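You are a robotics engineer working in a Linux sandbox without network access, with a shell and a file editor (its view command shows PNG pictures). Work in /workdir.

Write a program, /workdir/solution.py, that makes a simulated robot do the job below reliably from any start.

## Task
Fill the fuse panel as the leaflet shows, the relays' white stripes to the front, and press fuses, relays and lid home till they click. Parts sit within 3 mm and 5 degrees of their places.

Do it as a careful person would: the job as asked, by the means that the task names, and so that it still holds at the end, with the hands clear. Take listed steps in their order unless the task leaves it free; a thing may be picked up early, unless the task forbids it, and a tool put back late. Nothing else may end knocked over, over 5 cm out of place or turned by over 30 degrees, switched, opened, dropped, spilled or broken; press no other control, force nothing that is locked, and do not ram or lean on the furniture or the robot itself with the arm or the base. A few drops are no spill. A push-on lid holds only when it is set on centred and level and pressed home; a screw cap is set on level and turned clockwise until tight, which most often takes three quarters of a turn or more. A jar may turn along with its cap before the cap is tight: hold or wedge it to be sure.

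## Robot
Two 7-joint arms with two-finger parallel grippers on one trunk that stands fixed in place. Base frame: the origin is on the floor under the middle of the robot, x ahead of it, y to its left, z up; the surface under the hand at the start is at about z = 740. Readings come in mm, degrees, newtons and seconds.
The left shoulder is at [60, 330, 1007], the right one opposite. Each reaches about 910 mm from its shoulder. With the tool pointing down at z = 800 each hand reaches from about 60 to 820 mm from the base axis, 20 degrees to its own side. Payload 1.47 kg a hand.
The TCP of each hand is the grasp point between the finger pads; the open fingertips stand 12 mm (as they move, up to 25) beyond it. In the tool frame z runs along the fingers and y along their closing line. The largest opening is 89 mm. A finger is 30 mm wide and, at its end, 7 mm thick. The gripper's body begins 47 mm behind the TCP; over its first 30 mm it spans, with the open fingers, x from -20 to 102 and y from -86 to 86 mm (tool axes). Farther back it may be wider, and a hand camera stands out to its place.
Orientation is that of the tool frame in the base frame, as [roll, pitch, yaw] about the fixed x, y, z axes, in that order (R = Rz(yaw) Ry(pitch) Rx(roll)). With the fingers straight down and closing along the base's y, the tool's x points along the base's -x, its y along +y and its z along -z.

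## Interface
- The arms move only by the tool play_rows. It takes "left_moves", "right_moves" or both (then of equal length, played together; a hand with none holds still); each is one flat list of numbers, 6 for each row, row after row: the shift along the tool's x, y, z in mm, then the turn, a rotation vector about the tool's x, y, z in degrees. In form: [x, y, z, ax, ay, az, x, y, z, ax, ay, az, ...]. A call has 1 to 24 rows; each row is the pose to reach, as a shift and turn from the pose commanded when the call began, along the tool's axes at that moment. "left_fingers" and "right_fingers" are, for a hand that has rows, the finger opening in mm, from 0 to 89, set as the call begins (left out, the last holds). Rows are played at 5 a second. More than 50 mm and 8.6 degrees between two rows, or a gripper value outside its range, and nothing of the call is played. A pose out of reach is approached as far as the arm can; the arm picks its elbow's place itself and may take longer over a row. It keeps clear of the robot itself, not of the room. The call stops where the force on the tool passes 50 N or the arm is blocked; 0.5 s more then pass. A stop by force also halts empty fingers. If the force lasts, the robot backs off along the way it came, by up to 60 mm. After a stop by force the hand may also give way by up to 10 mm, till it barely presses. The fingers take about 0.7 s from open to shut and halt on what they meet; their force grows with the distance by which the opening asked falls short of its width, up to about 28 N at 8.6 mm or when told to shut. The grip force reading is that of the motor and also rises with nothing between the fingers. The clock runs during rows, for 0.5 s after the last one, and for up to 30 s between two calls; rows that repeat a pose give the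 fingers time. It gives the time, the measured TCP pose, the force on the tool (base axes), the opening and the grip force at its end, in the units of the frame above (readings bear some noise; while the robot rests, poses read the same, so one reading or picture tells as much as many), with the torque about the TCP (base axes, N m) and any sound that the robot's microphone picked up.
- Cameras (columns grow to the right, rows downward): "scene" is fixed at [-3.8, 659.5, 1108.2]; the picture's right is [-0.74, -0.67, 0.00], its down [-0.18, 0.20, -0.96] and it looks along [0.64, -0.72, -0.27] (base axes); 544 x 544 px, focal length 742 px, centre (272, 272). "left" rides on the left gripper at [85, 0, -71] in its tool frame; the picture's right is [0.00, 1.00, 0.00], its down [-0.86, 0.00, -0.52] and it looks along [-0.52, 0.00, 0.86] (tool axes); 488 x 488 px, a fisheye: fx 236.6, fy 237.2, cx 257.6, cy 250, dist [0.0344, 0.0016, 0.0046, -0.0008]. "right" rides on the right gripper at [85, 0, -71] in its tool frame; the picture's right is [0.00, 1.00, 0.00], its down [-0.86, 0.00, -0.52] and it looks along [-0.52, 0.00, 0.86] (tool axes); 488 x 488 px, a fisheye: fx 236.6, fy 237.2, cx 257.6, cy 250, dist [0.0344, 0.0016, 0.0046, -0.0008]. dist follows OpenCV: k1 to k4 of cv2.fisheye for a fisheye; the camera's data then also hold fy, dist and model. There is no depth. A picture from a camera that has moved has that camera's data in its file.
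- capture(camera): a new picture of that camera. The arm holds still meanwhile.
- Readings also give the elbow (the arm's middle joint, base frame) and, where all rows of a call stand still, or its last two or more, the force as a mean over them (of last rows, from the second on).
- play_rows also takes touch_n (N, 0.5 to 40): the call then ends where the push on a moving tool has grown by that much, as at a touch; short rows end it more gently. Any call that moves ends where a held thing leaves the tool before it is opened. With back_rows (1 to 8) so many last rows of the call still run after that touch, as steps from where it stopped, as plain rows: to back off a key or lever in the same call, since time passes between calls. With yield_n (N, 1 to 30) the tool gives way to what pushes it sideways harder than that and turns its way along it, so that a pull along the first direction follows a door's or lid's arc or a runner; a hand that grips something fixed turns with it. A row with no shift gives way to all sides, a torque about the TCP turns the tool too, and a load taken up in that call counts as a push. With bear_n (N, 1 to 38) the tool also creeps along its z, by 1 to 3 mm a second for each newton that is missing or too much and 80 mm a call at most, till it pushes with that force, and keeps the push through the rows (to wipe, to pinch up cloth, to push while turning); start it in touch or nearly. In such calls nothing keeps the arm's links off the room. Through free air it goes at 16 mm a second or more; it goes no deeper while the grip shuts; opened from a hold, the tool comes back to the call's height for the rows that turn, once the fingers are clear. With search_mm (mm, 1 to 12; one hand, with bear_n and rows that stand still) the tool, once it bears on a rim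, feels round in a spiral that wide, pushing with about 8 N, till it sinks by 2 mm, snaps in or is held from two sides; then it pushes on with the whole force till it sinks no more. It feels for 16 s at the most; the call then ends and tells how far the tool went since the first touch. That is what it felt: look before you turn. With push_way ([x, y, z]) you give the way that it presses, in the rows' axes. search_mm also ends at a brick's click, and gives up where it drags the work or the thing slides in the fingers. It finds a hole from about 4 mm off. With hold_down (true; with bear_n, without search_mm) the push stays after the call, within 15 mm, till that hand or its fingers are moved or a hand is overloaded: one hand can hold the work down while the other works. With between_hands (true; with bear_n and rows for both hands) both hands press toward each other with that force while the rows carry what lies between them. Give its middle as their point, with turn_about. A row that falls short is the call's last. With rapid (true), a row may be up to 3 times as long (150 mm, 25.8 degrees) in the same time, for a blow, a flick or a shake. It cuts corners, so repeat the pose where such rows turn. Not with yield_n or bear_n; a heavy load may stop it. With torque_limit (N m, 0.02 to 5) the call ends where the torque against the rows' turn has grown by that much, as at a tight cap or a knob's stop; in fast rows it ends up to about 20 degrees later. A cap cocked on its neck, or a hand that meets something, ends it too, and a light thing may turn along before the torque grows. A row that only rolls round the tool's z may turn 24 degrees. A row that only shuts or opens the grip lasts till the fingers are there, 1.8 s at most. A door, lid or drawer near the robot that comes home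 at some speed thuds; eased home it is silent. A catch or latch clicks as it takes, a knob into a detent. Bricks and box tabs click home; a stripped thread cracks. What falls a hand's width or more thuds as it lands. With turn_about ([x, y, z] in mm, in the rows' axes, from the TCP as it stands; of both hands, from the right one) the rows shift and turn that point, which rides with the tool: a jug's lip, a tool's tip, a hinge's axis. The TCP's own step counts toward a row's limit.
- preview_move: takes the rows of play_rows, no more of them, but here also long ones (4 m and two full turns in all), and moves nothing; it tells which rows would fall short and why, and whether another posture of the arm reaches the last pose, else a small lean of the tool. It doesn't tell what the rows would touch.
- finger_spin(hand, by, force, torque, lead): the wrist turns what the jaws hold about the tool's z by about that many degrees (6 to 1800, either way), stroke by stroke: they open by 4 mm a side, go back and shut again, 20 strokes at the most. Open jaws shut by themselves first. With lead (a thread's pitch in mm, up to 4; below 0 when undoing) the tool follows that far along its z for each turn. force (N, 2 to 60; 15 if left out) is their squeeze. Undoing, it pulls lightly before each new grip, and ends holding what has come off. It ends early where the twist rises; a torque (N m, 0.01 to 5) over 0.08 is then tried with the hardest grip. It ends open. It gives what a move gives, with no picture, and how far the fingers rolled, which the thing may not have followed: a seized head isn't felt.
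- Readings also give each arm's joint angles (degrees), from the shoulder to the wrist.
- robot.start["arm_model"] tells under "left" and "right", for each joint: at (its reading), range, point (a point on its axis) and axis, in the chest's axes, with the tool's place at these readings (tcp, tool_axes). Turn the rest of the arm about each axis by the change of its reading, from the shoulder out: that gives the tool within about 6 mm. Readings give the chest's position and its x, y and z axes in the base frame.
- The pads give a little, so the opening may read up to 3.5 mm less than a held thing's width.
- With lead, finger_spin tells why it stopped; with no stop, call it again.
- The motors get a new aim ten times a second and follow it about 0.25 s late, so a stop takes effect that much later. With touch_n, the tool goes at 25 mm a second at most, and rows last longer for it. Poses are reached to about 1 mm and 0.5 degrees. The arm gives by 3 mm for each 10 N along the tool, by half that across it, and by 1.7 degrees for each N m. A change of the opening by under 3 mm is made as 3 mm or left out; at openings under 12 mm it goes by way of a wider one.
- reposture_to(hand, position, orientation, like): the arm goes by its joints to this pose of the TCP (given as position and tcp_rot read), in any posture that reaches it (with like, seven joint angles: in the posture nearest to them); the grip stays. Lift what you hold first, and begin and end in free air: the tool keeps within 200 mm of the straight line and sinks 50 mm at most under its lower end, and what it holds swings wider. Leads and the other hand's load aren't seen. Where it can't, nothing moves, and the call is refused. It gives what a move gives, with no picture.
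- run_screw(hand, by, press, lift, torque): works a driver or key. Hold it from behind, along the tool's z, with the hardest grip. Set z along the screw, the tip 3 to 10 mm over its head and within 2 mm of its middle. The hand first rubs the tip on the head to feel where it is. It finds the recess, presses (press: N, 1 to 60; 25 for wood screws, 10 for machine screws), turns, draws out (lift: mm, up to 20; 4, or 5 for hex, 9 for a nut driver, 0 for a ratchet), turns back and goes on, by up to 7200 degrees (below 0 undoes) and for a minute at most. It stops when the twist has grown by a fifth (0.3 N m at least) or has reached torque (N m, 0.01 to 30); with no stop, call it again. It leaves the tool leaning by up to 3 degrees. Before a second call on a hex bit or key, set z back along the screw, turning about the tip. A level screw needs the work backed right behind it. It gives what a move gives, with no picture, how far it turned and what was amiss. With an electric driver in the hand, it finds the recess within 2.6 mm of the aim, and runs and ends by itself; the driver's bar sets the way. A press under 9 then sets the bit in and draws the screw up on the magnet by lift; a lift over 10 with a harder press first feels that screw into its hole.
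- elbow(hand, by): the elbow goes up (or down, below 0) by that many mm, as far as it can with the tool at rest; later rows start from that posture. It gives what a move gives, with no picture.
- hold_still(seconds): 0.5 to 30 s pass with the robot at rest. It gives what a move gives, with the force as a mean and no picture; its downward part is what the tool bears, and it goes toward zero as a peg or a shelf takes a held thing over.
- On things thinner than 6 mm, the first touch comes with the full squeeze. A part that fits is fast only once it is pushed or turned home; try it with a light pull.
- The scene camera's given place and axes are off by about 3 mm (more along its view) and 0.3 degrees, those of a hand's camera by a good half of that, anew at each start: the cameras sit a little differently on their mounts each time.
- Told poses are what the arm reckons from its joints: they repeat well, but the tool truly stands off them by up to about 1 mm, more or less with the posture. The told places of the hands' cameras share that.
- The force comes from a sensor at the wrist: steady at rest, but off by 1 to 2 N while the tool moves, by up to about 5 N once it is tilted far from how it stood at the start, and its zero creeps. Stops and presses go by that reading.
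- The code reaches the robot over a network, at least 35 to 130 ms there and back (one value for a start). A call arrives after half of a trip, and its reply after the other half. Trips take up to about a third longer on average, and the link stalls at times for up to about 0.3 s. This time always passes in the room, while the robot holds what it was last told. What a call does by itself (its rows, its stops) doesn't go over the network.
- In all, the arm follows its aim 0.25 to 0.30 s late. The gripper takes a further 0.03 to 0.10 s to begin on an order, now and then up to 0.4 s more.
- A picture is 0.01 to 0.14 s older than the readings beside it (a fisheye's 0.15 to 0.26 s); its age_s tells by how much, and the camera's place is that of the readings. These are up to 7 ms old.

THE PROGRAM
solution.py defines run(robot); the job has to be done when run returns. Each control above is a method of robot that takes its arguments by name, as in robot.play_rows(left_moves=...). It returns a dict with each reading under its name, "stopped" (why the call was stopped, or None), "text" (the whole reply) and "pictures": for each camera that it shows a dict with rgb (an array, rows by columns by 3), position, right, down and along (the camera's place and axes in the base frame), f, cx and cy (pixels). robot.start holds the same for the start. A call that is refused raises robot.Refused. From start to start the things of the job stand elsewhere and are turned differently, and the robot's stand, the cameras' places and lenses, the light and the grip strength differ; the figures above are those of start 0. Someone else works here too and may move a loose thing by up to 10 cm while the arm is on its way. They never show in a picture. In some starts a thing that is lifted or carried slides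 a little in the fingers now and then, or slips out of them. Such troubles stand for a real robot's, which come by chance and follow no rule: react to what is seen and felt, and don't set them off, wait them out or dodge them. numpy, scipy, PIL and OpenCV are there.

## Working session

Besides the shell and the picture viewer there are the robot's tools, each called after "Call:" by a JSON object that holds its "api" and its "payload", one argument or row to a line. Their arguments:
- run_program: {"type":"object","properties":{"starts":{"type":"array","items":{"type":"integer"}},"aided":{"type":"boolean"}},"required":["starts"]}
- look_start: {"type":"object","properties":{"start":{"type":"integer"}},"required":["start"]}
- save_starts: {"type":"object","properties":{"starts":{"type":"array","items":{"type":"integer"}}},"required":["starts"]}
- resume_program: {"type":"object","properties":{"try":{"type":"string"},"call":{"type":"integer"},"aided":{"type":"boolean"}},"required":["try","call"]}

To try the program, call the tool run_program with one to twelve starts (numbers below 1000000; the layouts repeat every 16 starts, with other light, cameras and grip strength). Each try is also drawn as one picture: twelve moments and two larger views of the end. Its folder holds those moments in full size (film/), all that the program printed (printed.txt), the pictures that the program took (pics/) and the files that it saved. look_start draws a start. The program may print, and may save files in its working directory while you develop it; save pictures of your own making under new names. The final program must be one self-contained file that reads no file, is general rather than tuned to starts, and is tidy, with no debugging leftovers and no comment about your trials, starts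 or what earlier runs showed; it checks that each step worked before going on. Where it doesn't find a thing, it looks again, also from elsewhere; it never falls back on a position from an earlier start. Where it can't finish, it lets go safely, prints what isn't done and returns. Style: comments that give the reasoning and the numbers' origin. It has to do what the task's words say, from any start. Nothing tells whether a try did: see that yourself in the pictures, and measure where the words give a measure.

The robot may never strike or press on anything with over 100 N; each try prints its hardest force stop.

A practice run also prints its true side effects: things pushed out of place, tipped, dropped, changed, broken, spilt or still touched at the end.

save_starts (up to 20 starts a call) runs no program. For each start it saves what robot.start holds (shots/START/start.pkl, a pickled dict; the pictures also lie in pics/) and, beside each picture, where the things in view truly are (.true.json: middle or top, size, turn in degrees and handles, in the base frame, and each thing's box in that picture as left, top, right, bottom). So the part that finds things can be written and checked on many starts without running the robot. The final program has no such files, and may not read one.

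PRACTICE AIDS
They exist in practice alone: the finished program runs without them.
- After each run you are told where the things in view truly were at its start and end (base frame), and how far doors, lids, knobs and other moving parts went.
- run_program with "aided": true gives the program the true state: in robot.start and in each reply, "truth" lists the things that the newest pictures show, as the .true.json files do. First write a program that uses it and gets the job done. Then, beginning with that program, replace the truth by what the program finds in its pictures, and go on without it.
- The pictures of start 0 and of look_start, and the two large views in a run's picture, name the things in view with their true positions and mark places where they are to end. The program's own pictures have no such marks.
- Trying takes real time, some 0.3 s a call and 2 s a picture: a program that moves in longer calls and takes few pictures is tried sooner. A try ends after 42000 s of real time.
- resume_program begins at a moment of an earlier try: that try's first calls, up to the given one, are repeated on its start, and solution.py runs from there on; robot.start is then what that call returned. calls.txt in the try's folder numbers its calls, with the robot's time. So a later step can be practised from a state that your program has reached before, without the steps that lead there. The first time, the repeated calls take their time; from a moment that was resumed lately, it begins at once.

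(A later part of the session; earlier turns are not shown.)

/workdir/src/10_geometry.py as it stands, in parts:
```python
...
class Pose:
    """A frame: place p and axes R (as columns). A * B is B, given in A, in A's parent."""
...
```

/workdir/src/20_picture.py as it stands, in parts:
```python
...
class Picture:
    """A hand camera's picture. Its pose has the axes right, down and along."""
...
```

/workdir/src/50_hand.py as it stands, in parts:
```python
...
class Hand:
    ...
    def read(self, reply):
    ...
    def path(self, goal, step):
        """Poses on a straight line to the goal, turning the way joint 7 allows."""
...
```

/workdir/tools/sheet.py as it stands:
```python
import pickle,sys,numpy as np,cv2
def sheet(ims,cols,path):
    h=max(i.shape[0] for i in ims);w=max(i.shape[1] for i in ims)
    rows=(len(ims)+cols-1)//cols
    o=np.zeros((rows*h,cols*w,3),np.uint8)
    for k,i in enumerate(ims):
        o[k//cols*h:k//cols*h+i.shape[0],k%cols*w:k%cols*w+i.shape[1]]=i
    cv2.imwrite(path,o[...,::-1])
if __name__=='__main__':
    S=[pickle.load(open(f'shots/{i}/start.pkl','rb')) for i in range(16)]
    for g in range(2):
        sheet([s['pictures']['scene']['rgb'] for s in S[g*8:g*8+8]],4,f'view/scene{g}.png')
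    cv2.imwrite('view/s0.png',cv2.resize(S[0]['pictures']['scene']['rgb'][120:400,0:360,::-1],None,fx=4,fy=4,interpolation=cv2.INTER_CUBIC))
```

Call:
{"api": "run_program", "payload": {
  "starts": [0,1,2,4,5,7,10,12,13,14],
  "aided": true
}}

```text
start 0: the program ran to its end; ended at 79 s after 54 calls; force stops 0; side effects: none; picture: runs/015_start0/film.png
truly, at the start (base frame, mm): grey relay middle [468.0, -312.0, 759.0], turned -98.0 degrees; black relay middle [576.0, -398.0, 754.0], turned 116.0 degrees; green relay middle [446.0, -157.0, 759.0], turned -120.0 degrees; green maxi fuse middle [696.0, 168.0, 764.0], turned -122.0 degrees; blue maxi fuse middle [728.0, 219.0, 764.0], turned -122.0 degrees; red blade fuse middle [567.0, 234.0, 757.0], turned -82.0 degrees; orange blade fuse middle [529.0, 182.0, 757.0], turned -82.0 degrees; yellow blade fuse middle [579.0, 143.0, 757.0], turned -82.0 degrees; blue blade fuse middle [517.0, 273.0, 757.0], turned -82.0 degrees; blue blade fuse middle [573.0, 188.0, 757.0], turned -82.0 degrees; white blade fuse middle [536.0, 137.0, 757.0], turned -82.0 degrees; red blade fuse middle [523.0, 228.0, 757.0], turned -82.0 degrees; yellow blade fuse middle [560.0, 279.0, 757.0], turned -82.0 degrees; panel lid middle [714.0, -313.0, 772.0], turned -92.0 degrees; long fuse holder middle [548.0, 208.0, 747.0], turned -82.0 degrees; short fuse holder middle [712.0, 194.0, 750.0], turned -122.0 degrees
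truly, at the end (base frame, mm): grey relay middle [468.0, -312.0, 759.0], turned -98.0 degrees; black relay middle [576.0, -398.0, 754.0], turned 116.0 degrees; green relay middle [446.0, -157.0, 759.0], turned -120.0 degrees; green maxi fuse middle [696.0, 168.0, 764.0], turned -122.0 degrees; blue maxi fuse middle [728.0, 219.0, 764.0], turned -122.0 degrees; red blade fuse middle [567.0, 234.0, 757.0], turned -82.0 degrees; orange blade fuse middle [529.0, 182.0, 757.0], turned -82.0 degrees; yellow blade fuse middle [579.0, 143.0, 757.0], turned -82.0 degrees; blue blade fuse middle [517.0, 273.0, 757.0], turned -82.0 degrees; blue blade fuse middle [573.0, 188.0, 757.0], turned -82.0 degrees; white blade fuse middle [536.0, 137.0, 757.0], turned -82.0 degrees; red blade fuse middle [523.0, 228.0, 757.0], turned -82.0 degrees; yellow blade fuse middle [560.0, 279.0, 757.0], turned -82.0 degrees; panel lid middle [714.0, -313.0, 772.0], turned -92.0 degrees; long fuse holder middle [548.0, 208.0, 747.0], turned -82.0 degrees; short fuse holder middle [712.0, 194.0, 750.0], turned -122.0 degrees
panel 0.85 [640. -32. 776.] -89.99999999999999
right [ 0.12 -0.11 -0.98  0.06 -0.09 -0.03] [639.32 -31.28 776.  ] -90.16
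no view grey relay
no view green relay
left [-0.66  1.07  3.07  0.01 -0.21 -0.  ] [639.04 -30.94 776.  ] -90.06

start 1: the program crashed; ended at 71 s after 47 calls; force stops 0; side effects: none; picture: runs/015_start1/film.png
truly, at the start (base frame, mm): grey relay middle [599.0, -334.0, 759.0], turned -123.0 degrees; black relay middle [536.0, -332.0, 759.0], turned -117.0 degrees; green relay middle [570.0, -230.0, 754.0], turned -92.0 degrees; green maxi fuse middle [730.0, 88.0, 764.0], turned -88.0 degrees; blue maxi fuse middle [728.0, 148.0, 764.0], turned -88.0 degrees; red blade fuse middle [615.0, 206.0, 757.0], turned -61.0 degrees; orange blade fuse middle [600.0, 144.0, 757.0], turned -61.0 degrees; yellow blade fuse middle [660.0, 126.0, 757.0], turned -61.0 degrees; blue blade fuse middle [554.0, 224.0, 757.0], turned -61.0 degrees; blue blade fuse middle [638.0, 166.0, 757.0], turned -61.0 degrees; white blade fuse middle [622.0, 104.0, 757.0], turned -61.0 degrees; red blade fuse middle [577.0, 184.0, 757.0], turned -61.0 degrees; yellow blade fuse middle [593.0, 246.0, 757.0], turned -61.0 degrees; panel lid middle [781.0, -336.0, 772.0], turned -109.0 degrees; long fuse holder middle [607.0, 175.0, 747.0], turned -61.0 degrees
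truly, at the end (base frame, mm): grey relay middle [599.0, -334.0, 759.0], turned -123.0 degrees; black relay middle [536.0, -332.0, 759.0], turned -117.0 degrees; green relay middle [570.0, -230.0, 754.0], turned -92.0 degrees; green maxi fuse middle [730.0, 88.0, 764.0], turned -88.0 degrees; blue maxi fuse middle [728.0, 148.0, 764.0], turned -88.0 degrees; red blade fuse middle [615.0, 206.0, 757.0], turned -61.0 degrees; orange blade fuse middle [600.0, 144.0, 757.0], turned -61.0 degrees; yellow blade fuse middle [660.0, 126.0, 757.0], turned -61.0 degrees; blue blade fuse middle [554.0, 224.0, 757.0], turned -61.0 degrees; blue blade fuse middle [638.0, 166.0, 757.0], turned -61.0 degrees; white blade fuse middle [622.0, 104.0, 757.0], turned -61.0 degrees; red blade fuse middle [577.0, 184.0, 757.0], turned -61.0 degrees; yellow blade fuse middle [593.0, 246.0, 757.0], turned -61.0 degrees; panel lid middle [781.0, -336.0, 772.0], turned -109.0 degrees; long fuse holder middle [607.0, 175.0, 747.0], turned -61.0 degrees; leaflet middle [1003.0, -12.0, 873.0], turned -93.0 degrees
panel 0.88 [690. -78. 776.] -89.99999999999999
right [ 0.12  2.1   1.37  0.05 -0.07  0.06] [690.67 -79.82 776.  ] -89.84
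Traceback (most recent call last):
  File "solution.py", line 426, in run
    if h is R and 'lid' in n: look(h,[c[0],c[1],788],[0,0,190],n,t['yaw']+90)
                              ~~~~^^^^^^^^^^^^^^^^^^^^^^^^^^^^^^^^^^^^^^^^^^^
  File "solution.py", line 406, in look
    h.move(v,fingers); return shot(h,tag)
    ~~~~~~^^^^^^^^^^^
  File "solution.py", line 330, in move
    raise Trouble(f"the {self.name} hand does not get to {goal.p.round()}")
<run_path>.Trouble: the right hand does not get to [ 732. -319.  880.]

start 2: the program ran to its end; ended at 73 s after 52 calls; force stops 0; side effects: none; picture: runs/015_start2/film.png
truly, at the start (base frame, mm): grey relay middle [470.0, -318.0, 759.0], turned -123.0 degrees; black relay middle [479.0, -491.0, 754.0], turned -87.0 degrees; green relay middle [489.0, -405.0, 759.0], turned -125.0 degrees; green maxi fuse middle [799.0, 34.0, 764.0], turned -61.0 degrees; blue maxi fuse middle [770.0, 86.0, 764.0], turned -61.0 degrees; red blade fuse middle [540.0, 35.0, 757.0], turned -118.0 degrees; orange blade fuse middle [480.0, 15.0, 757.0], turned -118.0 degrees; yellow blade fuse middle [497.0, -46.0, 757.0], turned -118.0 degrees; blue blade fuse middle [523.0, 96.0, 757.0], turned -118.0 degrees; blue blade fuse middle [518.0, -5.0, 757.0], turned -118.0 degrees; white blade fuse middle [458.0, -25.0, 757.0], turned -118.0 degrees; red blade fuse middle [501.0, 56.0, 757.0], turned -118.0 degrees; yellow blade fuse middle [562.0, 76.0, 757.0], turned -118.0 degrees; panel lid middle [658.0, -505.0, 772.0], turned -98.0 degrees; long fuse holder middle [510.0, 25.0, 747.0], turned -118.0 degrees; short fuse holder middle [784.0, 60.0, 750.0], turned -61.0 degrees
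truly, at the end (base frame, mm): grey relay middle [470.0, -318.0, 759.0], turned -123.0 degrees; black relay middle [479.0, -491.0, 754.0], turned -87.0 degrees; green relay middle [577.0, -455.0, 754.0], turned -123.0 degrees; green maxi fuse middle [799.0, 34.0, 764.0], turned -61.0 degrees; blue maxi fuse middle [770.0, 86.0, 764.0], turned -61.0 degrees; red blade fuse middle [540.0, 35.0, 757.0], turned -118.0 degrees; orange blade fuse middle [480.0, 15.0, 757.0], turned -118.0 degrees; yellow blade fuse middle [497.0, -46.0, 757.0], turned -118.0 degrees; blue blade fuse middle [523.0, 96.0, 757.0], turned -118.0 degrees; blue blade fuse middle [518.0, -5.0, 757.0], turned -118.0 degrees; white blade fuse middle [458.0, -25.0, 757.0], turned -118.0 degrees; red blade fuse middle [501.0, 56.0, 757.0], turned -118.0 degrees; yellow blade fuse middle [562.0, 76.0, 757.0], turned -118.0 degrees; panel lid middle [658.0, -505.0, 772.0], turned -98.0 degrees; long fuse holder middle [510.0, 25.0, 747.0], turned -118.0 degrees
panel 0.83 [ 642. -180.  776.] -89.99999999999999
right [-0.56  1.46  2.39  0.07 -0.28 -0.07] [ 640.45 -182.11  776.  ] -90.19
no view grey relay
no view black relay
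no view green relay
left [-1.97  1.07 -1.19 -0.25 -0.2  -0.16] [ 640.55 -180.5   776.  ] -90.16

start 4: the program ran to its end; ended at 87 s after 57 calls; force stops 0; side effects: none; picture: runs/015_start4/film.png
truly, at the start (base frame, mm): grey relay middle [582.0, -183.0, 759.0], turned -61.0 degrees; black relay middle [468.0, -255.0, 759.0], turned -125.0 degrees; green relay middle [595.0, -285.0, 754.0], turned 146.0 degrees; green maxi fuse middle [754.0, 206.0, 764.0], turned -99.0 degrees; blue maxi fuse middle [764.0, 265.0, 764.0], turned -99.0 degrees; red blade fuse middle [576.0, 199.0, 757.0], turned -58.0 degrees; orange blade fuse middle [563.0, 137.0, 757.0], turned -58.0 degrees; yellow blade fuse middle [625.0, 121.0, 757.0], turned -58.0 degrees; blue blade fuse middle [514.0, 215.0, 757.0], turned -58.0 degrees; blue blade fuse middle [600.0, 160.0, 757.0], turned -58.0 degrees; white blade fuse middle [587.0, 98.0, 757.0], turned -58.0 degrees; red blade fuse middle [539.0, 176.0, 757.0], turned -58.0 degrees; yellow blade fuse middle [552.0, 238.0, 757.0], turned -58.0 degrees; panel lid middle [719.0, -295.0, 772.0], turned -81.0 degrees; long fuse holder middle [569.0, 168.0, 747.0], turned -58.0 degrees
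truly, at the end (base frame, mm): grey relay middle [582.0, -183.0, 759.0], turned -61.0 degrees; black relay middle [468.0, -255.0, 759.0], turned -125.0 degrees; green relay middle [595.0, -285.0, 754.0], turned 146.0 degrees; green maxi fuse middle [754.0, 206.0, 764.0], turned -99.0 degrees; blue maxi fuse middle [764.0, 265.0, 764.0], turned -99.0 degrees; red blade fuse middle [576.0, 199.0, 757.0], turned -58.0 degrees; orange blade fuse middle [563.0, 137.0, 757.0], turned -58.0 degrees; yellow blade fuse middle [625.0, 121.0, 757.0], turned -58.0 degrees; blue blade fuse middle [514.0, 215.0, 757.0], turned -58.0 degrees; blue blade fuse middle [600.0, 160.0, 757.0], turned -58.0 degrees; white blade fuse middle [587.0, 98.0, 757.0], turned -58.0 degrees; red blade fuse middle [539.0, 176.0, 757.0], turned -58.0 degrees; yellow blade fuse middle [552.0, 238.0, 757.0], turned -58.0 degrees; panel lid middle [719.0, -295.0, 772.0], turned -81.0 degrees; long fuse holder middle [569.0, 168.0, 747.0], turned -58.0 degrees; short fuse holder middle [759.0, 236.0, 750.0], turned -99.0 degrees
panel 0.88 [694. -28. 776.] -89.99999999999999
right [-0.33  0.63 -2.09 -0.12 -0.27 -0.08] [690.99 -29.93 776.  ] -90.12
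no view black relay
left [ 0.37  0.21 -0.94 -0.2  -0.17 -0.08] [690.95 -30.48 776.  ] -90.05

start 5: the program crashed; ended at 71 s after 45 calls; force stops 0; side effects: none; picture: runs/015_start5/film.png
truly, at the start (base frame, mm): grey relay middle [531.0, -202.0, 759.0], turned -85.0 degrees; black relay middle [650.0, -267.0, 754.0], turned -148.0 degrees; green relay middle [608.0, -202.0, 759.0], turned -89.0 degrees; green maxi fuse middle [818.0, 151.0, 764.0], turned -99.0 degrees; blue maxi fuse middle [828.0, 211.0, 764.0], turned -99.0 degrees; red blade fuse middle [635.0, 230.0, 757.0], turned -75.0 degrees; orange blade fuse middle [605.0, 174.0, 757.0], turned -75.0 degrees; yellow blade fuse middle [659.0, 141.0, 757.0], turned -75.0 degrees; blue blade fuse middle [580.0, 263.0, 757.0], turned -75.0 degrees; blue blade fuse middle [647.0, 186.0, 757.0], turned -75.0 degrees; white blade fuse middle [617.0, 130.0, 757.0], turned -75.0 degrees; red blade fuse middle [593.0, 219.0, 757.0], turned -75.0 degrees; yellow blade fuse middle [623.0, 275.0, 757.0], turned -75.0 degrees; panel lid middle [784.0, -288.0, 772.0], turned -72.0 degrees; long fuse holder middle [620.0, 202.0, 747.0], turned -75.0 degrees
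truly, at the end (base frame, mm): grey relay middle [531.0, -202.0, 759.0], turned -85.0 degrees; black relay middle [650.0, -267.0, 754.0], turned -148.0 degrees; green relay middle [608.0, -202.0, 759.0], turned -89.0 degrees; green maxi fuse middle [818.0, 151.0, 764.0], turned -99.0 degrees; blue maxi fuse middle [828.0, 211.0, 764.0], turned -99.0 degrees; red blade fuse middle [635.0, 230.0, 757.0], turned -75.0 degrees; orange blade fuse middle [605.0, 174.0, 757.0], turned -75.0 degrees; yellow blade fuse middle [659.0, 141.0, 757.0], turned -75.0 degrees; blue blade fuse middle [580.0, 263.0, 757.0], turned -75.0 degrees; blue blade fuse middle [647.0, 186.0, 757.0], turned -75.0 degrees; white blade fuse middle [617.0, 130.0, 757.0], turned -75.0 degrees; red blade fuse middle [593.0, 219.0, 757.0], turned -75.0 degrees; yellow blade fuse middle [623.0, 275.0, 757.0], turned -75.0 degrees; panel lid middle [784.0, -288.0, 772.0], turned -72.0 degrees; long fuse holder middle [620.0, 202.0, 747.0], turned -75.0 degrees
panel 0.88 [690. -28. 776.] -89.99999999999999
right [ 0.93  1.83  3.29  0.14 -0.32  0.02] [690.58 -30.7  776.  ] -90.06
Traceback (most recent call last):
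  File "solution.py", line 426, in run
    if h is R and 'lid' in n: look(h,[c[0],c[1],788],[0,0,190],n,t['yaw']+90)
                              ~~~~^^^^^^^^^^^^^^^^^^^^^^^^^^^^^^^^^^^^^^^^^^^
  File "solution.py", line 406, in look
    h.move(v,fingers); return shot(h,tag)
    ~~~~~~^^^^^^^^^^^
  File "solution.py", line 330, in move
    raise Trouble(f"the {self.name} hand does not get to {goal.p.round()}")
<run_path>.Trouble: the right hand does not get to [ 734. -304.  880.]

start 7: the program ran to its end; ended at 75 s after 52 calls; force stops 0; side effects: none; picture: runs/015_start7/film.png
truly, at the start (base frame, mm): grey relay middle [432.0, -293.0, 759.0], turned -121.0 degrees; black relay middle [473.0, -384.0, 754.0], turned -116.0 degrees; green relay middle [489.0, -200.0, 759.0], turned -79.0 degrees; green maxi fuse middle [644.0, 152.0, 764.0], turned -127.0 degrees; blue maxi fuse middle [680.0, 200.0, 764.0], turned -127.0 degrees; red blade fuse middle [528.0, 258.0, 757.0], turned -104.0 degrees; orange blade fuse middle [474.0, 224.0, 757.0], turned -104.0 degrees; yellow blade fuse middle [505.0, 169.0, 757.0], turned -104.0 degrees; blue blade fuse middle [497.0, 314.0, 757.0], turned -104.0 degrees; blue blade fuse middle [517.0, 214.0, 757.0], turned -104.0 degrees; white blade fuse middle [463.0, 180.0, 757.0], turned -104.0 degrees; red blade fuse middle [486.0, 269.0, 757.0], turned -104.0 degrees; yellow blade fuse middle [540.0, 303.0, 757.0], turned -104.0 degrees; panel lid middle [652.0, -334.0, 772.0], turned -98.0 degrees; long fuse holder middle [501.0, 241.0, 747.0], turned -104.0 degrees; short fuse holder middle [662.0, 176.0, 750.0], turned -127.0 degrees
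truly, at the end (base frame, mm): grey relay middle [432.0, -293.0, 759.0], turned -121.0 degrees; black relay middle [473.0, -384.0, 754.0], turned -116.0 degrees; green relay middle [489.0, -200.0, 759.0], turned -79.0 degrees; green maxi fuse middle [644.0, 152.0, 764.0], turned -127.0 degrees; blue maxi fuse middle [680.0, 200.0, 764.0], turned -127.0 degrees; red blade fuse middle [528.0, 258.0, 757.0], turned -104.0 degrees; orange blade fuse middle [474.0, 224.0, 757.0], turned -104.0 degrees; yellow blade fuse middle [505.0, 169.0, 757.0], turned -104.0 degrees; blue blade fuse middle [497.0, 314.0, 757.0], turned -104.0 degrees; blue blade fuse middle [517.0, 214.0, 757.0], turned -104.0 degrees; white blade fuse middle [463.0, 180.0, 757.0], turned -104.0 degrees; red blade fuse middle [486.0, 269.0, 757.0], turned -104.0 degrees; yellow blade fuse middle [540.0, 303.0, 757.0], turned -104.0 degrees; panel lid middle [652.0, -334.0, 772.0], turned -98.0 degrees; long fuse holder middle [501.0, 241.0, 747.0], turned -104.0 degrees; short fuse holder middle [662.0, 176.0, 750.0], turned -127.0 degrees
panel 0.85 [640. -28. 776.] -89.99999999999999
right [-2.28  1.33  1.95  0.17 -0.02  0.02] [638.91 -29.98 776.  ] -89.91
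no view grey relay
no view black relay
no view green relay
left [ 0.69  0.15  0.1   0.03 -0.03  0.04] [638.88 -29.09 776.  ] -89.94

start 10: the program ran to its end; ended at 86 s after 56 calls; force stops 0; side effects: none; picture: runs/015_start10/film.png
truly, at the start (base frame, mm): grey relay middle [537.0, -191.0, 754.0], turned 135.0 degrees; black relay middle [600.0, -285.0, 759.0], turned -85.0 degrees; green relay middle [463.0, -126.0, 759.0], turned -74.0 degrees; green maxi fuse middle [702.0, 239.0, 764.0], turned -52.0 degrees; blue maxi fuse middle [664.0, 286.0, 764.0], turned -52.0 degrees; red blade fuse middle [571.0, 176.0, 757.0], turned -81.0 degrees; orange blade fuse middle [535.0, 123.0, 757.0], turned -81.0 degrees; yellow blade fuse middle [586.0, 85.0, 757.0], turned -81.0 degrees; blue blade fuse middle [520.0, 214.0, 757.0], turned -81.0 degrees; blue blade fuse middle [578.0, 130.0, 757.0], turned -81.0 degrees; white blade fuse middle [542.0, 78.0, 757.0], turned -81.0 degrees; red blade fuse middle [527.0, 168.0, 757.0], turned -81.0 degrees; yellow blade fuse middle [563.0, 221.0, 757.0], turned -81.0 degrees; panel lid middle [716.0, -285.0, 772.0], turned -77.0 degrees; long fuse holder middle [553.0, 149.0, 747.0], turned -81.0 degrees; short fuse holder middle [683.0, 262.0, 750.0], turned -52.0 degrees
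truly, at the end (base frame, mm): grey relay middle [537.0, -191.0, 754.0], turned 135.0 degrees; black relay middle [600.0, -285.0, 759.0], turned -85.0 degrees; green relay middle [463.0, -126.0, 759.0], turned -74.0 degrees; green maxi fuse middle [702.0, 239.0, 764.0], turned -52.0 degrees; blue maxi fuse middle [664.0, 286.0, 764.0], turned -52.0 degrees; red blade fuse middle [571.0, 176.0, 757.0], turned -81.0 degrees; orange blade fuse middle [535.0, 123.0, 757.0], turned -81.0 degrees; yellow blade fuse middle [586.0, 85.0, 757.0], turned -81.0 degrees; blue blade fuse middle [520.0, 214.0, 757.0], turned -81.0 degrees; blue blade fuse middle [578.0, 130.0, 757.0], turned -81.0 degrees; white blade fuse middle [542.0, 78.0, 757.0], turned -81.0 degrees; red blade fuse middle [527.0, 168.0, 757.0], turned -81.0 degrees; yellow blade fuse middle [563.0, 221.0, 757.0], turned -81.0 degrees; panel lid middle [716.0, -285.0, 772.0], turned -77.0 degrees; long fuse holder middle [553.0, 149.0, 747.0], turned -81.0 degrees; short fuse holder middle [683.0, 262.0, 750.0], turned -52.0 degrees
panel 0.86 [692. -28. 776.] -89.99999999999999
right [ 2.06  0.92 -3.08  0.11 -0.22 -0.02] [689.77 -29.87 776.  ] -89.9
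no view green relay
left [ 0.96  0.5  -0.26 -0.22 -0.15  0.05] [690.68 -30.39 776.  ] -90.06

start 12: the program crashed; ended at 65 s after 42 calls; force stops 0; side effects: none; picture: runs/015_start12/film.png
truly, at the start (base frame, mm): grey relay middle [537.0, -422.0, 759.0], turned -85.0 degrees; black relay middle [593.0, -501.0, 759.0], turned -56.0 degrees; green relay middle [496.0, -337.0, 759.0], turned -105.0 degrees; green maxi fuse middle [815.0, 34.0, 764.0], turned -69.0 degrees; blue maxi fuse middle [794.0, 90.0, 764.0], turned -69.0 degrees; red blade fuse middle [615.0, 110.0, 757.0], turned -114.0 degrees; orange blade fuse middle [556.0, 86.0, 757.0], turned -114.0 degrees; yellow blade fuse middle [578.0, 26.0, 757.0], turned -114.0 degrees; blue blade fuse middle [594.0, 170.0, 757.0], turned -114.0 degrees; blue blade fuse middle [596.0, 68.0, 757.0], turned -114.0 degrees; white blade fuse middle [538.0, 44.0, 757.0], turned -114.0 degrees; red blade fuse middle [575.0, 128.0, 757.0], turned -114.0 degrees; yellow blade fuse middle [634.0, 152.0, 757.0], turned -114.0 degrees; panel lid middle [748.0, -508.0, 772.0], turned -69.0 degrees; long fuse holder middle [586.0, 98.0, 747.0], turned -114.0 degrees; short fuse holder middle [805.0, 62.0, 750.0], turned -69.0 degrees
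truly, at the end (base frame, mm): grey relay middle [537.0, -422.0, 759.0], turned -85.0 degrees; black relay middle [593.0, -501.0, 759.0], turned -56.0 degrees; green relay middle [496.0, -337.0, 759.0], turned -105.0 degrees; green maxi fuse middle [815.0, 34.0, 764.0], turned -69.0 degrees; blue maxi fuse middle [794.0, 90.0, 764.0], turned -69.0 degrees; red blade fuse middle [615.0, 110.0, 757.0], turned -114.0 degrees; orange blade fuse middle [556.0, 86.0, 757.0], turned -114.0 degrees; yellow blade fuse middle [578.0, 26.0, 757.0], turned -114.0 degrees; blue blade fuse middle [594.0, 170.0, 757.0], turned -114.0 degrees; blue blade fuse middle [596.0, 68.0, 757.0], turned -114.0 degrees; white blade fuse middle [538.0, 44.0, 757.0], turned -114.0 degrees; red blade fuse middle [575.0, 128.0, 757.0], turned -114.0 degrees; yellow blade fuse middle [634.0, 152.0, 757.0], turned -114.0 degrees; panel lid middle [748.0, -508.0, 772.0], turned -69.0 degrees; long fuse holder middle [586.0, 98.0, 747.0], turned -114.0 degrees; leaflet middle [1012.0, -272.0, 873.0], turned -101.0 degrees
panel 0.86 [ 692. -182.  776.] -89.99999999999999
right [-2.06 -0.85  1.59  0.14 -0.14  0.06] [ 690.21 -180.03  776.  ] -89.97
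no view green relay
Traceback (most recent call last):
  File "solution.py", line 426, in run
    if h is R and 'lid' in n: look(h,[c[0],c[1],788],[0,0,190],n,t['yaw']+90)
                              ~~~~^^^^^^^^^^^^^^^^^^^^^^^^^^^^^^^^^^^^^^^^^^^
  File "solution.py", line 406, in look
    h.move(v,fingers); return shot(h,tag)
    ~~~~~~^^^^^^^^^^^
  File "solution.py", line 330, in move
    raise Trouble(f"the {self.name} hand does not get to {goal.p.round()}")
<run_path>.Trouble: the right hand does not get to [ 699. -527.  880.]

start 13: the program crashed; ended at 64 s after 40 calls; force stops 0; side effects: none; picture: runs/015_start13/film.png
truly, at the start (base frame, mm): grey relay middle [533.0, -329.0, 759.0], turned -71.0 degrees; black relay middle [408.0, -395.0, 759.0], turned -118.0 degrees; green relay middle [481.0, -192.0, 754.0], turned -115.0 degrees; green maxi fuse middle [729.0, 169.0, 764.0], turned -63.0 degrees; blue maxi fuse middle [702.0, 223.0, 764.0], turned -63.0 degrees; red blade fuse middle [595.0, 189.0, 757.0], turned -97.0 degrees; orange blade fuse middle [546.0, 149.0, 757.0], turned -97.0 degrees; yellow blade fuse middle [584.0, 98.0, 757.0], turned -97.0 degrees; blue blade fuse middle [557.0, 241.0, 757.0], turned -97.0 degrees; blue blade fuse middle [589.0, 144.0, 757.0], turned -97.0 degrees; white blade fuse middle [540.0, 104.0, 757.0], turned -97.0 degrees; red blade fuse middle [551.0, 195.0, 757.0], turned -97.0 degrees; yellow blade fuse middle [601.0, 235.0, 757.0], turned -97.0 degrees; panel lid middle [761.0, -362.0, 772.0], turned -34.0 degrees; long fuse holder middle [570.0, 169.0, 747.0], turned -97.0 degrees
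truly, at the end (base frame, mm): grey relay middle [533.0, -329.0, 759.0], turned -71.0 degrees; black relay middle [408.0, -395.0, 759.0], turned -118.0 degrees; green relay middle [481.0, -192.0, 754.0], turned -115.0 degrees; green maxi fuse middle [729.0, 169.0, 764.0], turned -63.0 degrees; blue maxi fuse middle [702.0, 223.0, 764.0], turned -63.0 degrees; red blade fuse middle [595.0, 189.0, 757.0], turned -97.0 degrees; orange blade fuse middle [546.0, 149.0, 757.0], turned -97.0 degrees; yellow blade fuse middle [584.0, 98.0, 757.0], turned -97.0 degrees; blue blade fuse middle [557.0, 241.0, 757.0], turned -97.0 degrees; blue blade fuse middle [589.0, 144.0, 757.0], turned -97.0 degrees; white blade fuse middle [540.0, 104.0, 757.0], turned -97.0 degrees; red blade fuse middle [551.0, 195.0, 757.0], turned -97.0 degrees; yellow blade fuse middle [601.0, 235.0, 757.0], turned -97.0 degrees; panel lid middle [761.0, -362.0, 772.0], turned -34.0 degrees; long fuse holder middle [570.0, 169.0, 747.0], turned -97.0 degrees; short fuse holder middle [716.0, 196.0, 750.0], turned -63.0 degrees
panel 0.86 [640. -78. 776.] -89.99999999999999
right [ 0.42  2.49 -0.6   0.01  0.05 -0.01] [639.38 -80.98 776.  ] -90.15
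no view black relay
no view green relay
Traceback (most recent call last):
  File "solution.py", line 426, in run
    if h is R and 'lid' in n: look(h,[c[0],c[1],788],[0,0,190],n,t['yaw']+90)
                              ~~~~^^^^^^^^^^^^^^^^^^^^^^^^^^^^^^^^^^^^^^^^^^^
  File "solution.py", line 406, in look
    h.move(v,fingers); return shot(h,tag)
    ~~~~~~^^^^^^^^^^^
  File "solution.py", line 330, in move
    raise Trouble(f"the {self.name} hand does not get to {goal.p.round()}")
<run_path>.Trouble: the right hand does not get to [ 732. -405.  880.]

start 14: the program ran to its end; ended at 71 s after 52 calls; force stops 0; side effects: none; picture: runs/015_start14/film.png
truly, at the start (base frame, mm): grey relay middle [476.0, -195.0, 759.0], turned -85.0 degrees; black relay middle [468.0, -337.0, 759.0], turned -85.0 degrees; green relay middle [502.0, -258.0, 754.0], turned 161.0 degrees; green maxi fuse middle [685.0, 165.0, 764.0], turned -74.0 degrees; blue maxi fuse middle [669.0, 222.0, 764.0], turned -74.0 degrees; red blade fuse middle [597.0, 282.0, 757.0], turned -87.0 degrees; orange blade fuse middle [555.0, 234.0, 757.0], turned -87.0 degrees; yellow blade fuse middle [601.0, 190.0, 757.0], turned -87.0 degrees; blue blade fuse middle [550.0, 325.0, 757.0], turned -87.0 degrees; blue blade fuse middle [599.0, 236.0, 757.0], turned -87.0 degrees; white blade fuse middle [557.0, 188.0, 757.0], turned -87.0 degrees; red blade fuse middle [553.0, 280.0, 757.0], turned -87.0 degrees; yellow blade fuse middle [594.0, 328.0, 757.0], turned -87.0 degrees; panel lid middle [686.0, -327.0, 772.0], turned -104.0 degrees; long fuse holder middle [576.0, 258.0, 747.0], turned -87.0 degrees
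truly, at the end (base frame, mm): grey relay middle [476.0, -195.0, 759.0], turned -85.0 degrees; black relay middle [468.0, -337.0, 759.0], turned -85.0 degrees; green relay middle [502.0, -258.0, 754.0], turned 161.0 degrees; green maxi fuse middle [685.0, 165.0, 764.0], turned -74.0 degrees; blue maxi fuse middle [669.0, 222.0, 764.0], turned -74.0 degrees; red blade fuse middle [597.0, 282.0, 757.0], turned -87.0 degrees; orange blade fuse middle [555.0, 234.0, 757.0], turned -87.0 degrees; yellow blade fuse middle [601.0, 190.0, 757.0], turned -87.0 degrees; blue blade fuse middle [550.0, 325.0, 757.0], turned -87.0 degrees; blue blade fuse middle [599.0, 236.0, 757.0], turned -87.0 degrees; white blade fuse middle [557.0, 188.0, 757.0], turned -87.0 degrees; red blade fuse middle [553.0, 280.0, 757.0], turned -87.0 degrees; yellow blade fuse middle [594.0, 328.0, 757.0], turned -87.0 degrees; panel lid middle [686.0, -327.0, 772.0], turned -104.0 degrees; long fuse holder middle [576.0, 258.0, 747.0], turned -87.0 degrees; short fuse holder middle [677.0, 193.0, 750.0], turned -74.0 degrees
panel 0.85 [642. -28. 776.] -89.99999999999999
right [-2.22 -0.84  3.33  0.05  0.   -0.05] [639.4  -29.67 776.  ] -90.05
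no view grey relay
no view black relay
no view green relay
left [-0.21 -0.19 -2.88  0.05 -0.15  0.05] [640.11 -28.62 776.  ] -89.9
```

```bash
cd /workdir; cat tools/t.py
```

```text
import sys; sys.path.insert(0,'/workdir/tools')
from sheet import sheet
exec(open('/workdir/dev/base.py').read()); exec(open('/workdir/dev/cam.py').read())
def up(i,k): return cv2.resize(i,None,fx=k,fy=k,interpolation=cv2.INTER_CUBIC)
def gam(i,g=0.6): return (255*(i/255.)**g).astype(np.uint8)
exec(open('/workdir/dev/panel0.py').read())
def shifted(pic,R,off):
    q=dict(pic); q['position']=pic['position']+R@np.asarray(off[:3])
    if len(off)>3:
        M=R@Rot.from_rotvec(off[3:],degrees=True).as_matrix()@R.T
        for k in ('right','down','along'): q[k]=M@pic[k]
    return q
def calib(P,idx,guess,zprior=None):
    obs=[]
    for i in idx:
        p,R,n,e=fit_panel(P[i][5],np.array(guess,float),Rz(-90),prior=3); obs.append((p,R,P[i][3],P[i][5]['position']))
    def res(x):
        r=[]
        for p,R,T,c in obs:
            M=T@Rot.from_rotvec(x[3:6],degrees=True).as_matrix()@T.T
            r+=list((c+T@x[:3]+M@(p-c)-x[6:9])/.5); r+=list(Rot.from_matrix(M@R@Rz(-x[9])).as_rotvec(degrees=True)/.15)
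        return np.r_[r,x[:3]/3,x[3:6]/.25,[] if zprior is None else [(x[8]-zprior)/.3]]
    o=least_squares(res,np.r_[np.zeros(6),guess,-90]); return o.x,o.fun
```

```bash
cd /workdir; tail -12 runs/015_start1/calls.txt | cut -c1-400; ls runs/015_start1; tail -5 runs/015_start12/calls.txt | cut -c1-300
```

```text
36 58.9 s capture
37 61.1 s play_rows
38 62.0 s play_rows
39 62.1 s capture
40 64.5 s play_rows
41 64.5 s capture
42 66.9 s play_rows
43 67.0 s capture
44 68.6 s play_rows
45 69.4 s play_rows
46 70.2 s play_rows
47 71.0 s play_rows
D.pkl
calls.txt
film
film.png
pics
printed.txt
solution.py
38 59.7 s capture
39 61.8 s play_rows
40 62.7 s play_rows
41 63.8 s play_rows
42 64.7 s play_rows
```

```bash
cd /workdir; cat > tools/u.py <<'EOF'
import sys,glob,pickle; sys.path.insert(0,'/workdir/tools')
from sheet import sheet
for _f in sorted(glob.glob('/workdir/src/*.py')): exec(compile(open(_f).read(),_f,'exec'))
np.set_printoptions(precision=2,suppress=True,linewidth=200)
def up(i,k): return cv2.resize(i,None,fx=k,fy=k,interpolation=cv2.INTER_CUBIC)
def gam(i,g=0.6): return (255*(np.clip(i,0,255)/255.)**g).astype(np.uint8)
def u8(i): return np.ascontiguousarray(np.clip(i,0,255).astype(np.uint8))
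def load(path):
    d=pickle.load(open(path if path.endswith('pkl') else path+'/D.pkl','rb')); out=[]
    for e in d['D']:
        p=Picture(e,Pose(*e['tool']),d['mount'][e['hand']]); p.tag=e['tag']; p.hand=e['hand']; p.e=e; out.append(p)
    return out,d
RUNS=sorted(glob.glob('/workdir/runs/015_*'))+['/workdir/runs/014_start9']
EOF
cat tools/sheet.py; python3 -c "
exec(open('tools/u.py').read())
P,d=load('runs/014_start9')
for p in P: print(p.tag,p.hand,p.tool.p)
print(d['T'][0])
sheet([u8(p.rgb) for p in P if 'relay' in p.tag][:8],4,'view/a.png')
"
```

```text
import pickle,sys,numpy as np,cv2
def sheet(ims,cols,path):
    h=max(i.shape[0] for i in ims);w=max(i.shape[1] for i in ims)
    rows=(len(ims)+cols-1)//cols
    o=np.zeros((rows*h,cols*w,3),np.uint8)
    for k,i in enumerate(ims):
        o[k//cols*h:k//cols*h+i.shape[0],k%cols*w:k%cols*w+i.shape[1]]=i
    cv2.imwrite(path,o[...,::-1])
if __name__=='__main__':
    S=[pickle.load(open(f'shots/{i}/start.pkl','rb')) for i in range(16)]
    for g in range(2):
        sheet([s['pictures']['scene']['rgb'] for s in S[g*8:g*8+8]],4,f'view/scene{g}.png')
    cv2.imwrite('view/s0.png',cv2.resize(S[0]['pictures']['scene']['rgb'][120:400,0:360,::-1],None,fx=4,fy=4,interpolation=cv2.INTER_CUBIC))
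survey right [ 558.2 -449.4  972. ]
survey right [ 557.  -149.8  971.9]
survey left [557.5 249.9 971.8]
survey left [558.7  50.5 972.5]
calib right [ 646.1 -105.3  868.8]
calib right [ 622.  -152.5  838.3]
calib right [ 651.3 -143.7  875.3]
calib right [ 667.7 -176.4  868.5]
grey relay right [ 491.9 -263.5  839.3]
grey relay right [ 486.8 -427.3  840.4]
black relay right [ 596.6 -386.7  839.6]
black relay right [ 525.2 -454.   804.9]
black relay right [ 554.5 -546.9  839.7]
green relay right [ 604.9 -258.9  838.5]
green relay right [ 551.  -340.5  804.7]
green relay right [ 601.9 -423.4  840. ]
panel lid right [ 717.9 -426.4  880.2]
calib left [684.2 -78.8 867.2]
calib left [632.3 -86.2 838.8]
calib left [ 657.4 -104.3  874.7]
calib left [ 639.6 -139.6  868.8]
green maxi fuse left [681.7 161.8 820.5]
orange blade fuse left [549.6 156.7 822.5]
{'name': 'grey relay', 'centre': [523.0, -346.0, 754.0], 'size': [28.0, 28.0, 38.0], 'yaw': 27.0, 'tilt': 90, 'foot_top_z': [740.0, 768.0]}
```

View /workdir/view/a.png

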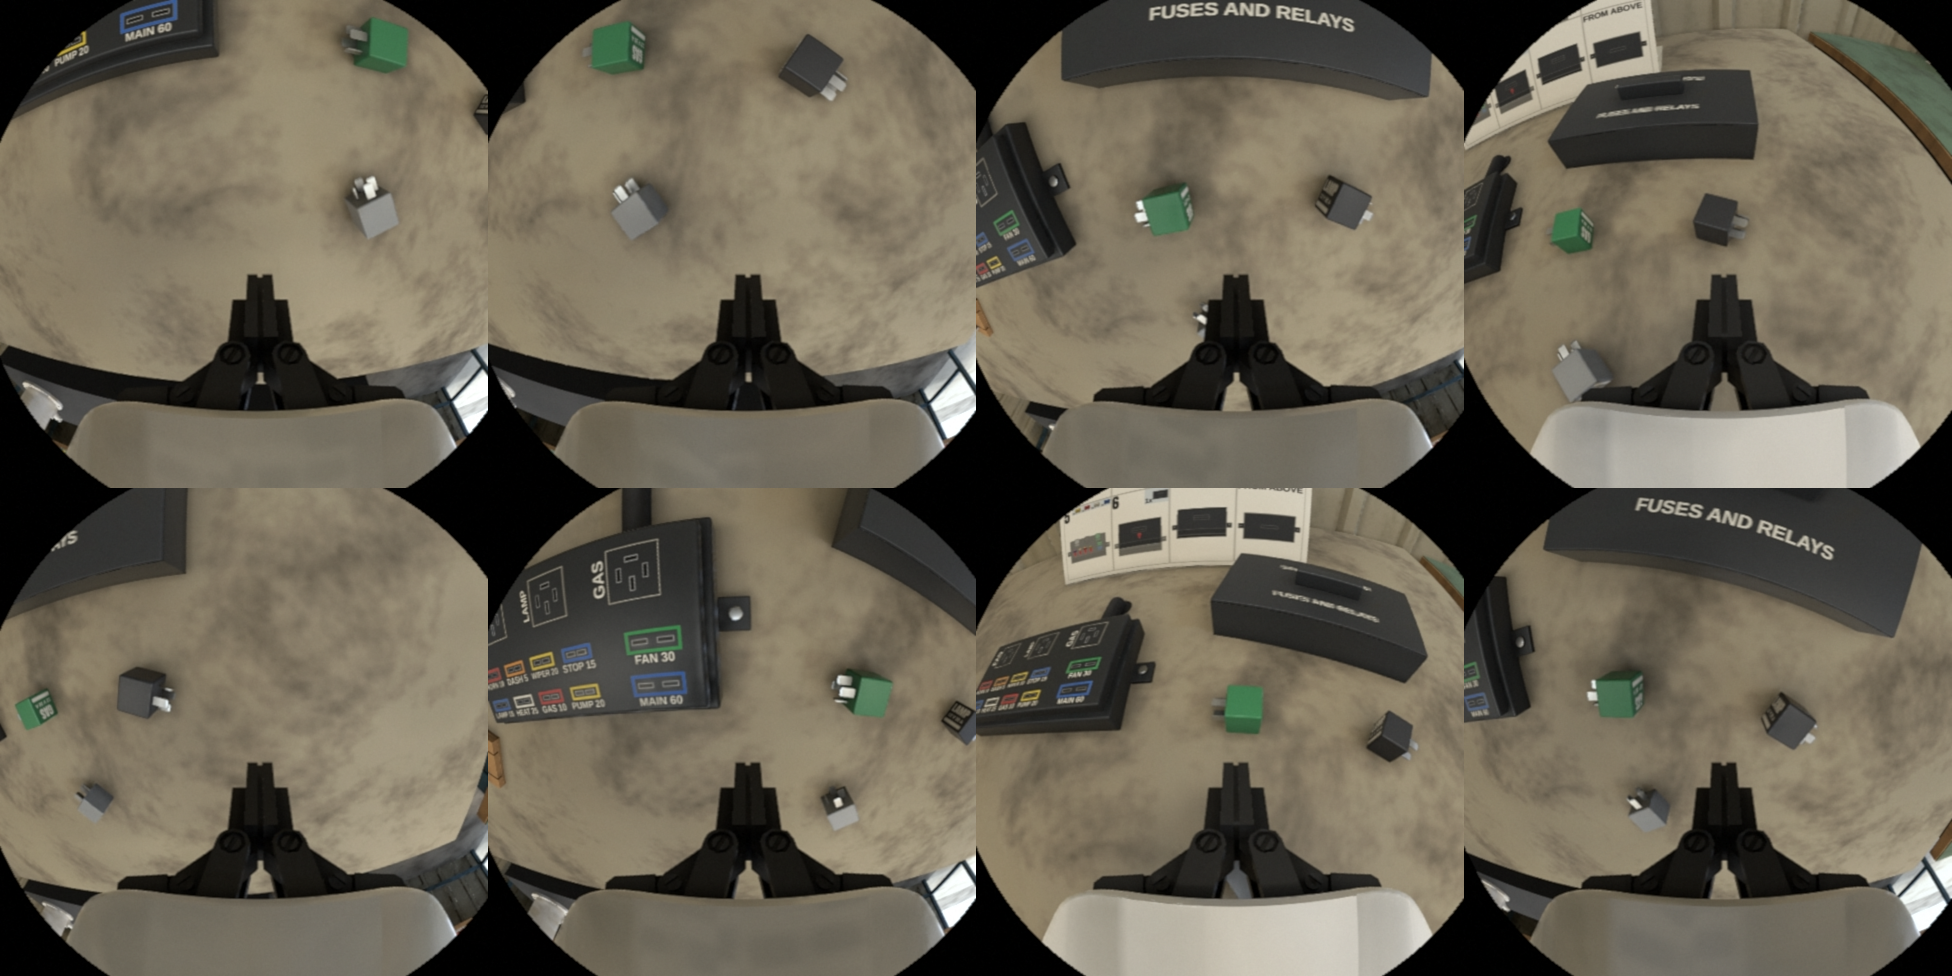

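```bash
cd /workdir; python3 -c "
exec(open('tools/u.py').read())
ims=[]
for r in RUNS:
    P,d=load(r); p=P[1]
    ims.append(cv2.resize(u8(p.rgb),(400,400),interpolation=cv2.INTER_AREA))
sheet(ims,4,'view/a.png')
ims=[]
for r in RUNS:
    P,d=load(r); p=P[2]
    ims.append(cv2.resize(u8(p.rgb),(400,400),interpolation=cv2.INTER_AREA))
sheet(ims,4,'view/b.png')
print(RUNS)
"
```

```text
['/workdir/runs/015_start0', '/workdir/runs/015_start1', '/workdir/runs/015_start10', '/workdir/runs/015_start12', '/workdir/runs/015_start13', '/workdir/runs/015_start14', '/workdir/runs/015_start2', '/workdir/runs/015_start4', '/workdir/runs/015_start5', '/workdir/runs/015_start7', '/workdir/runs/014_start9']
```

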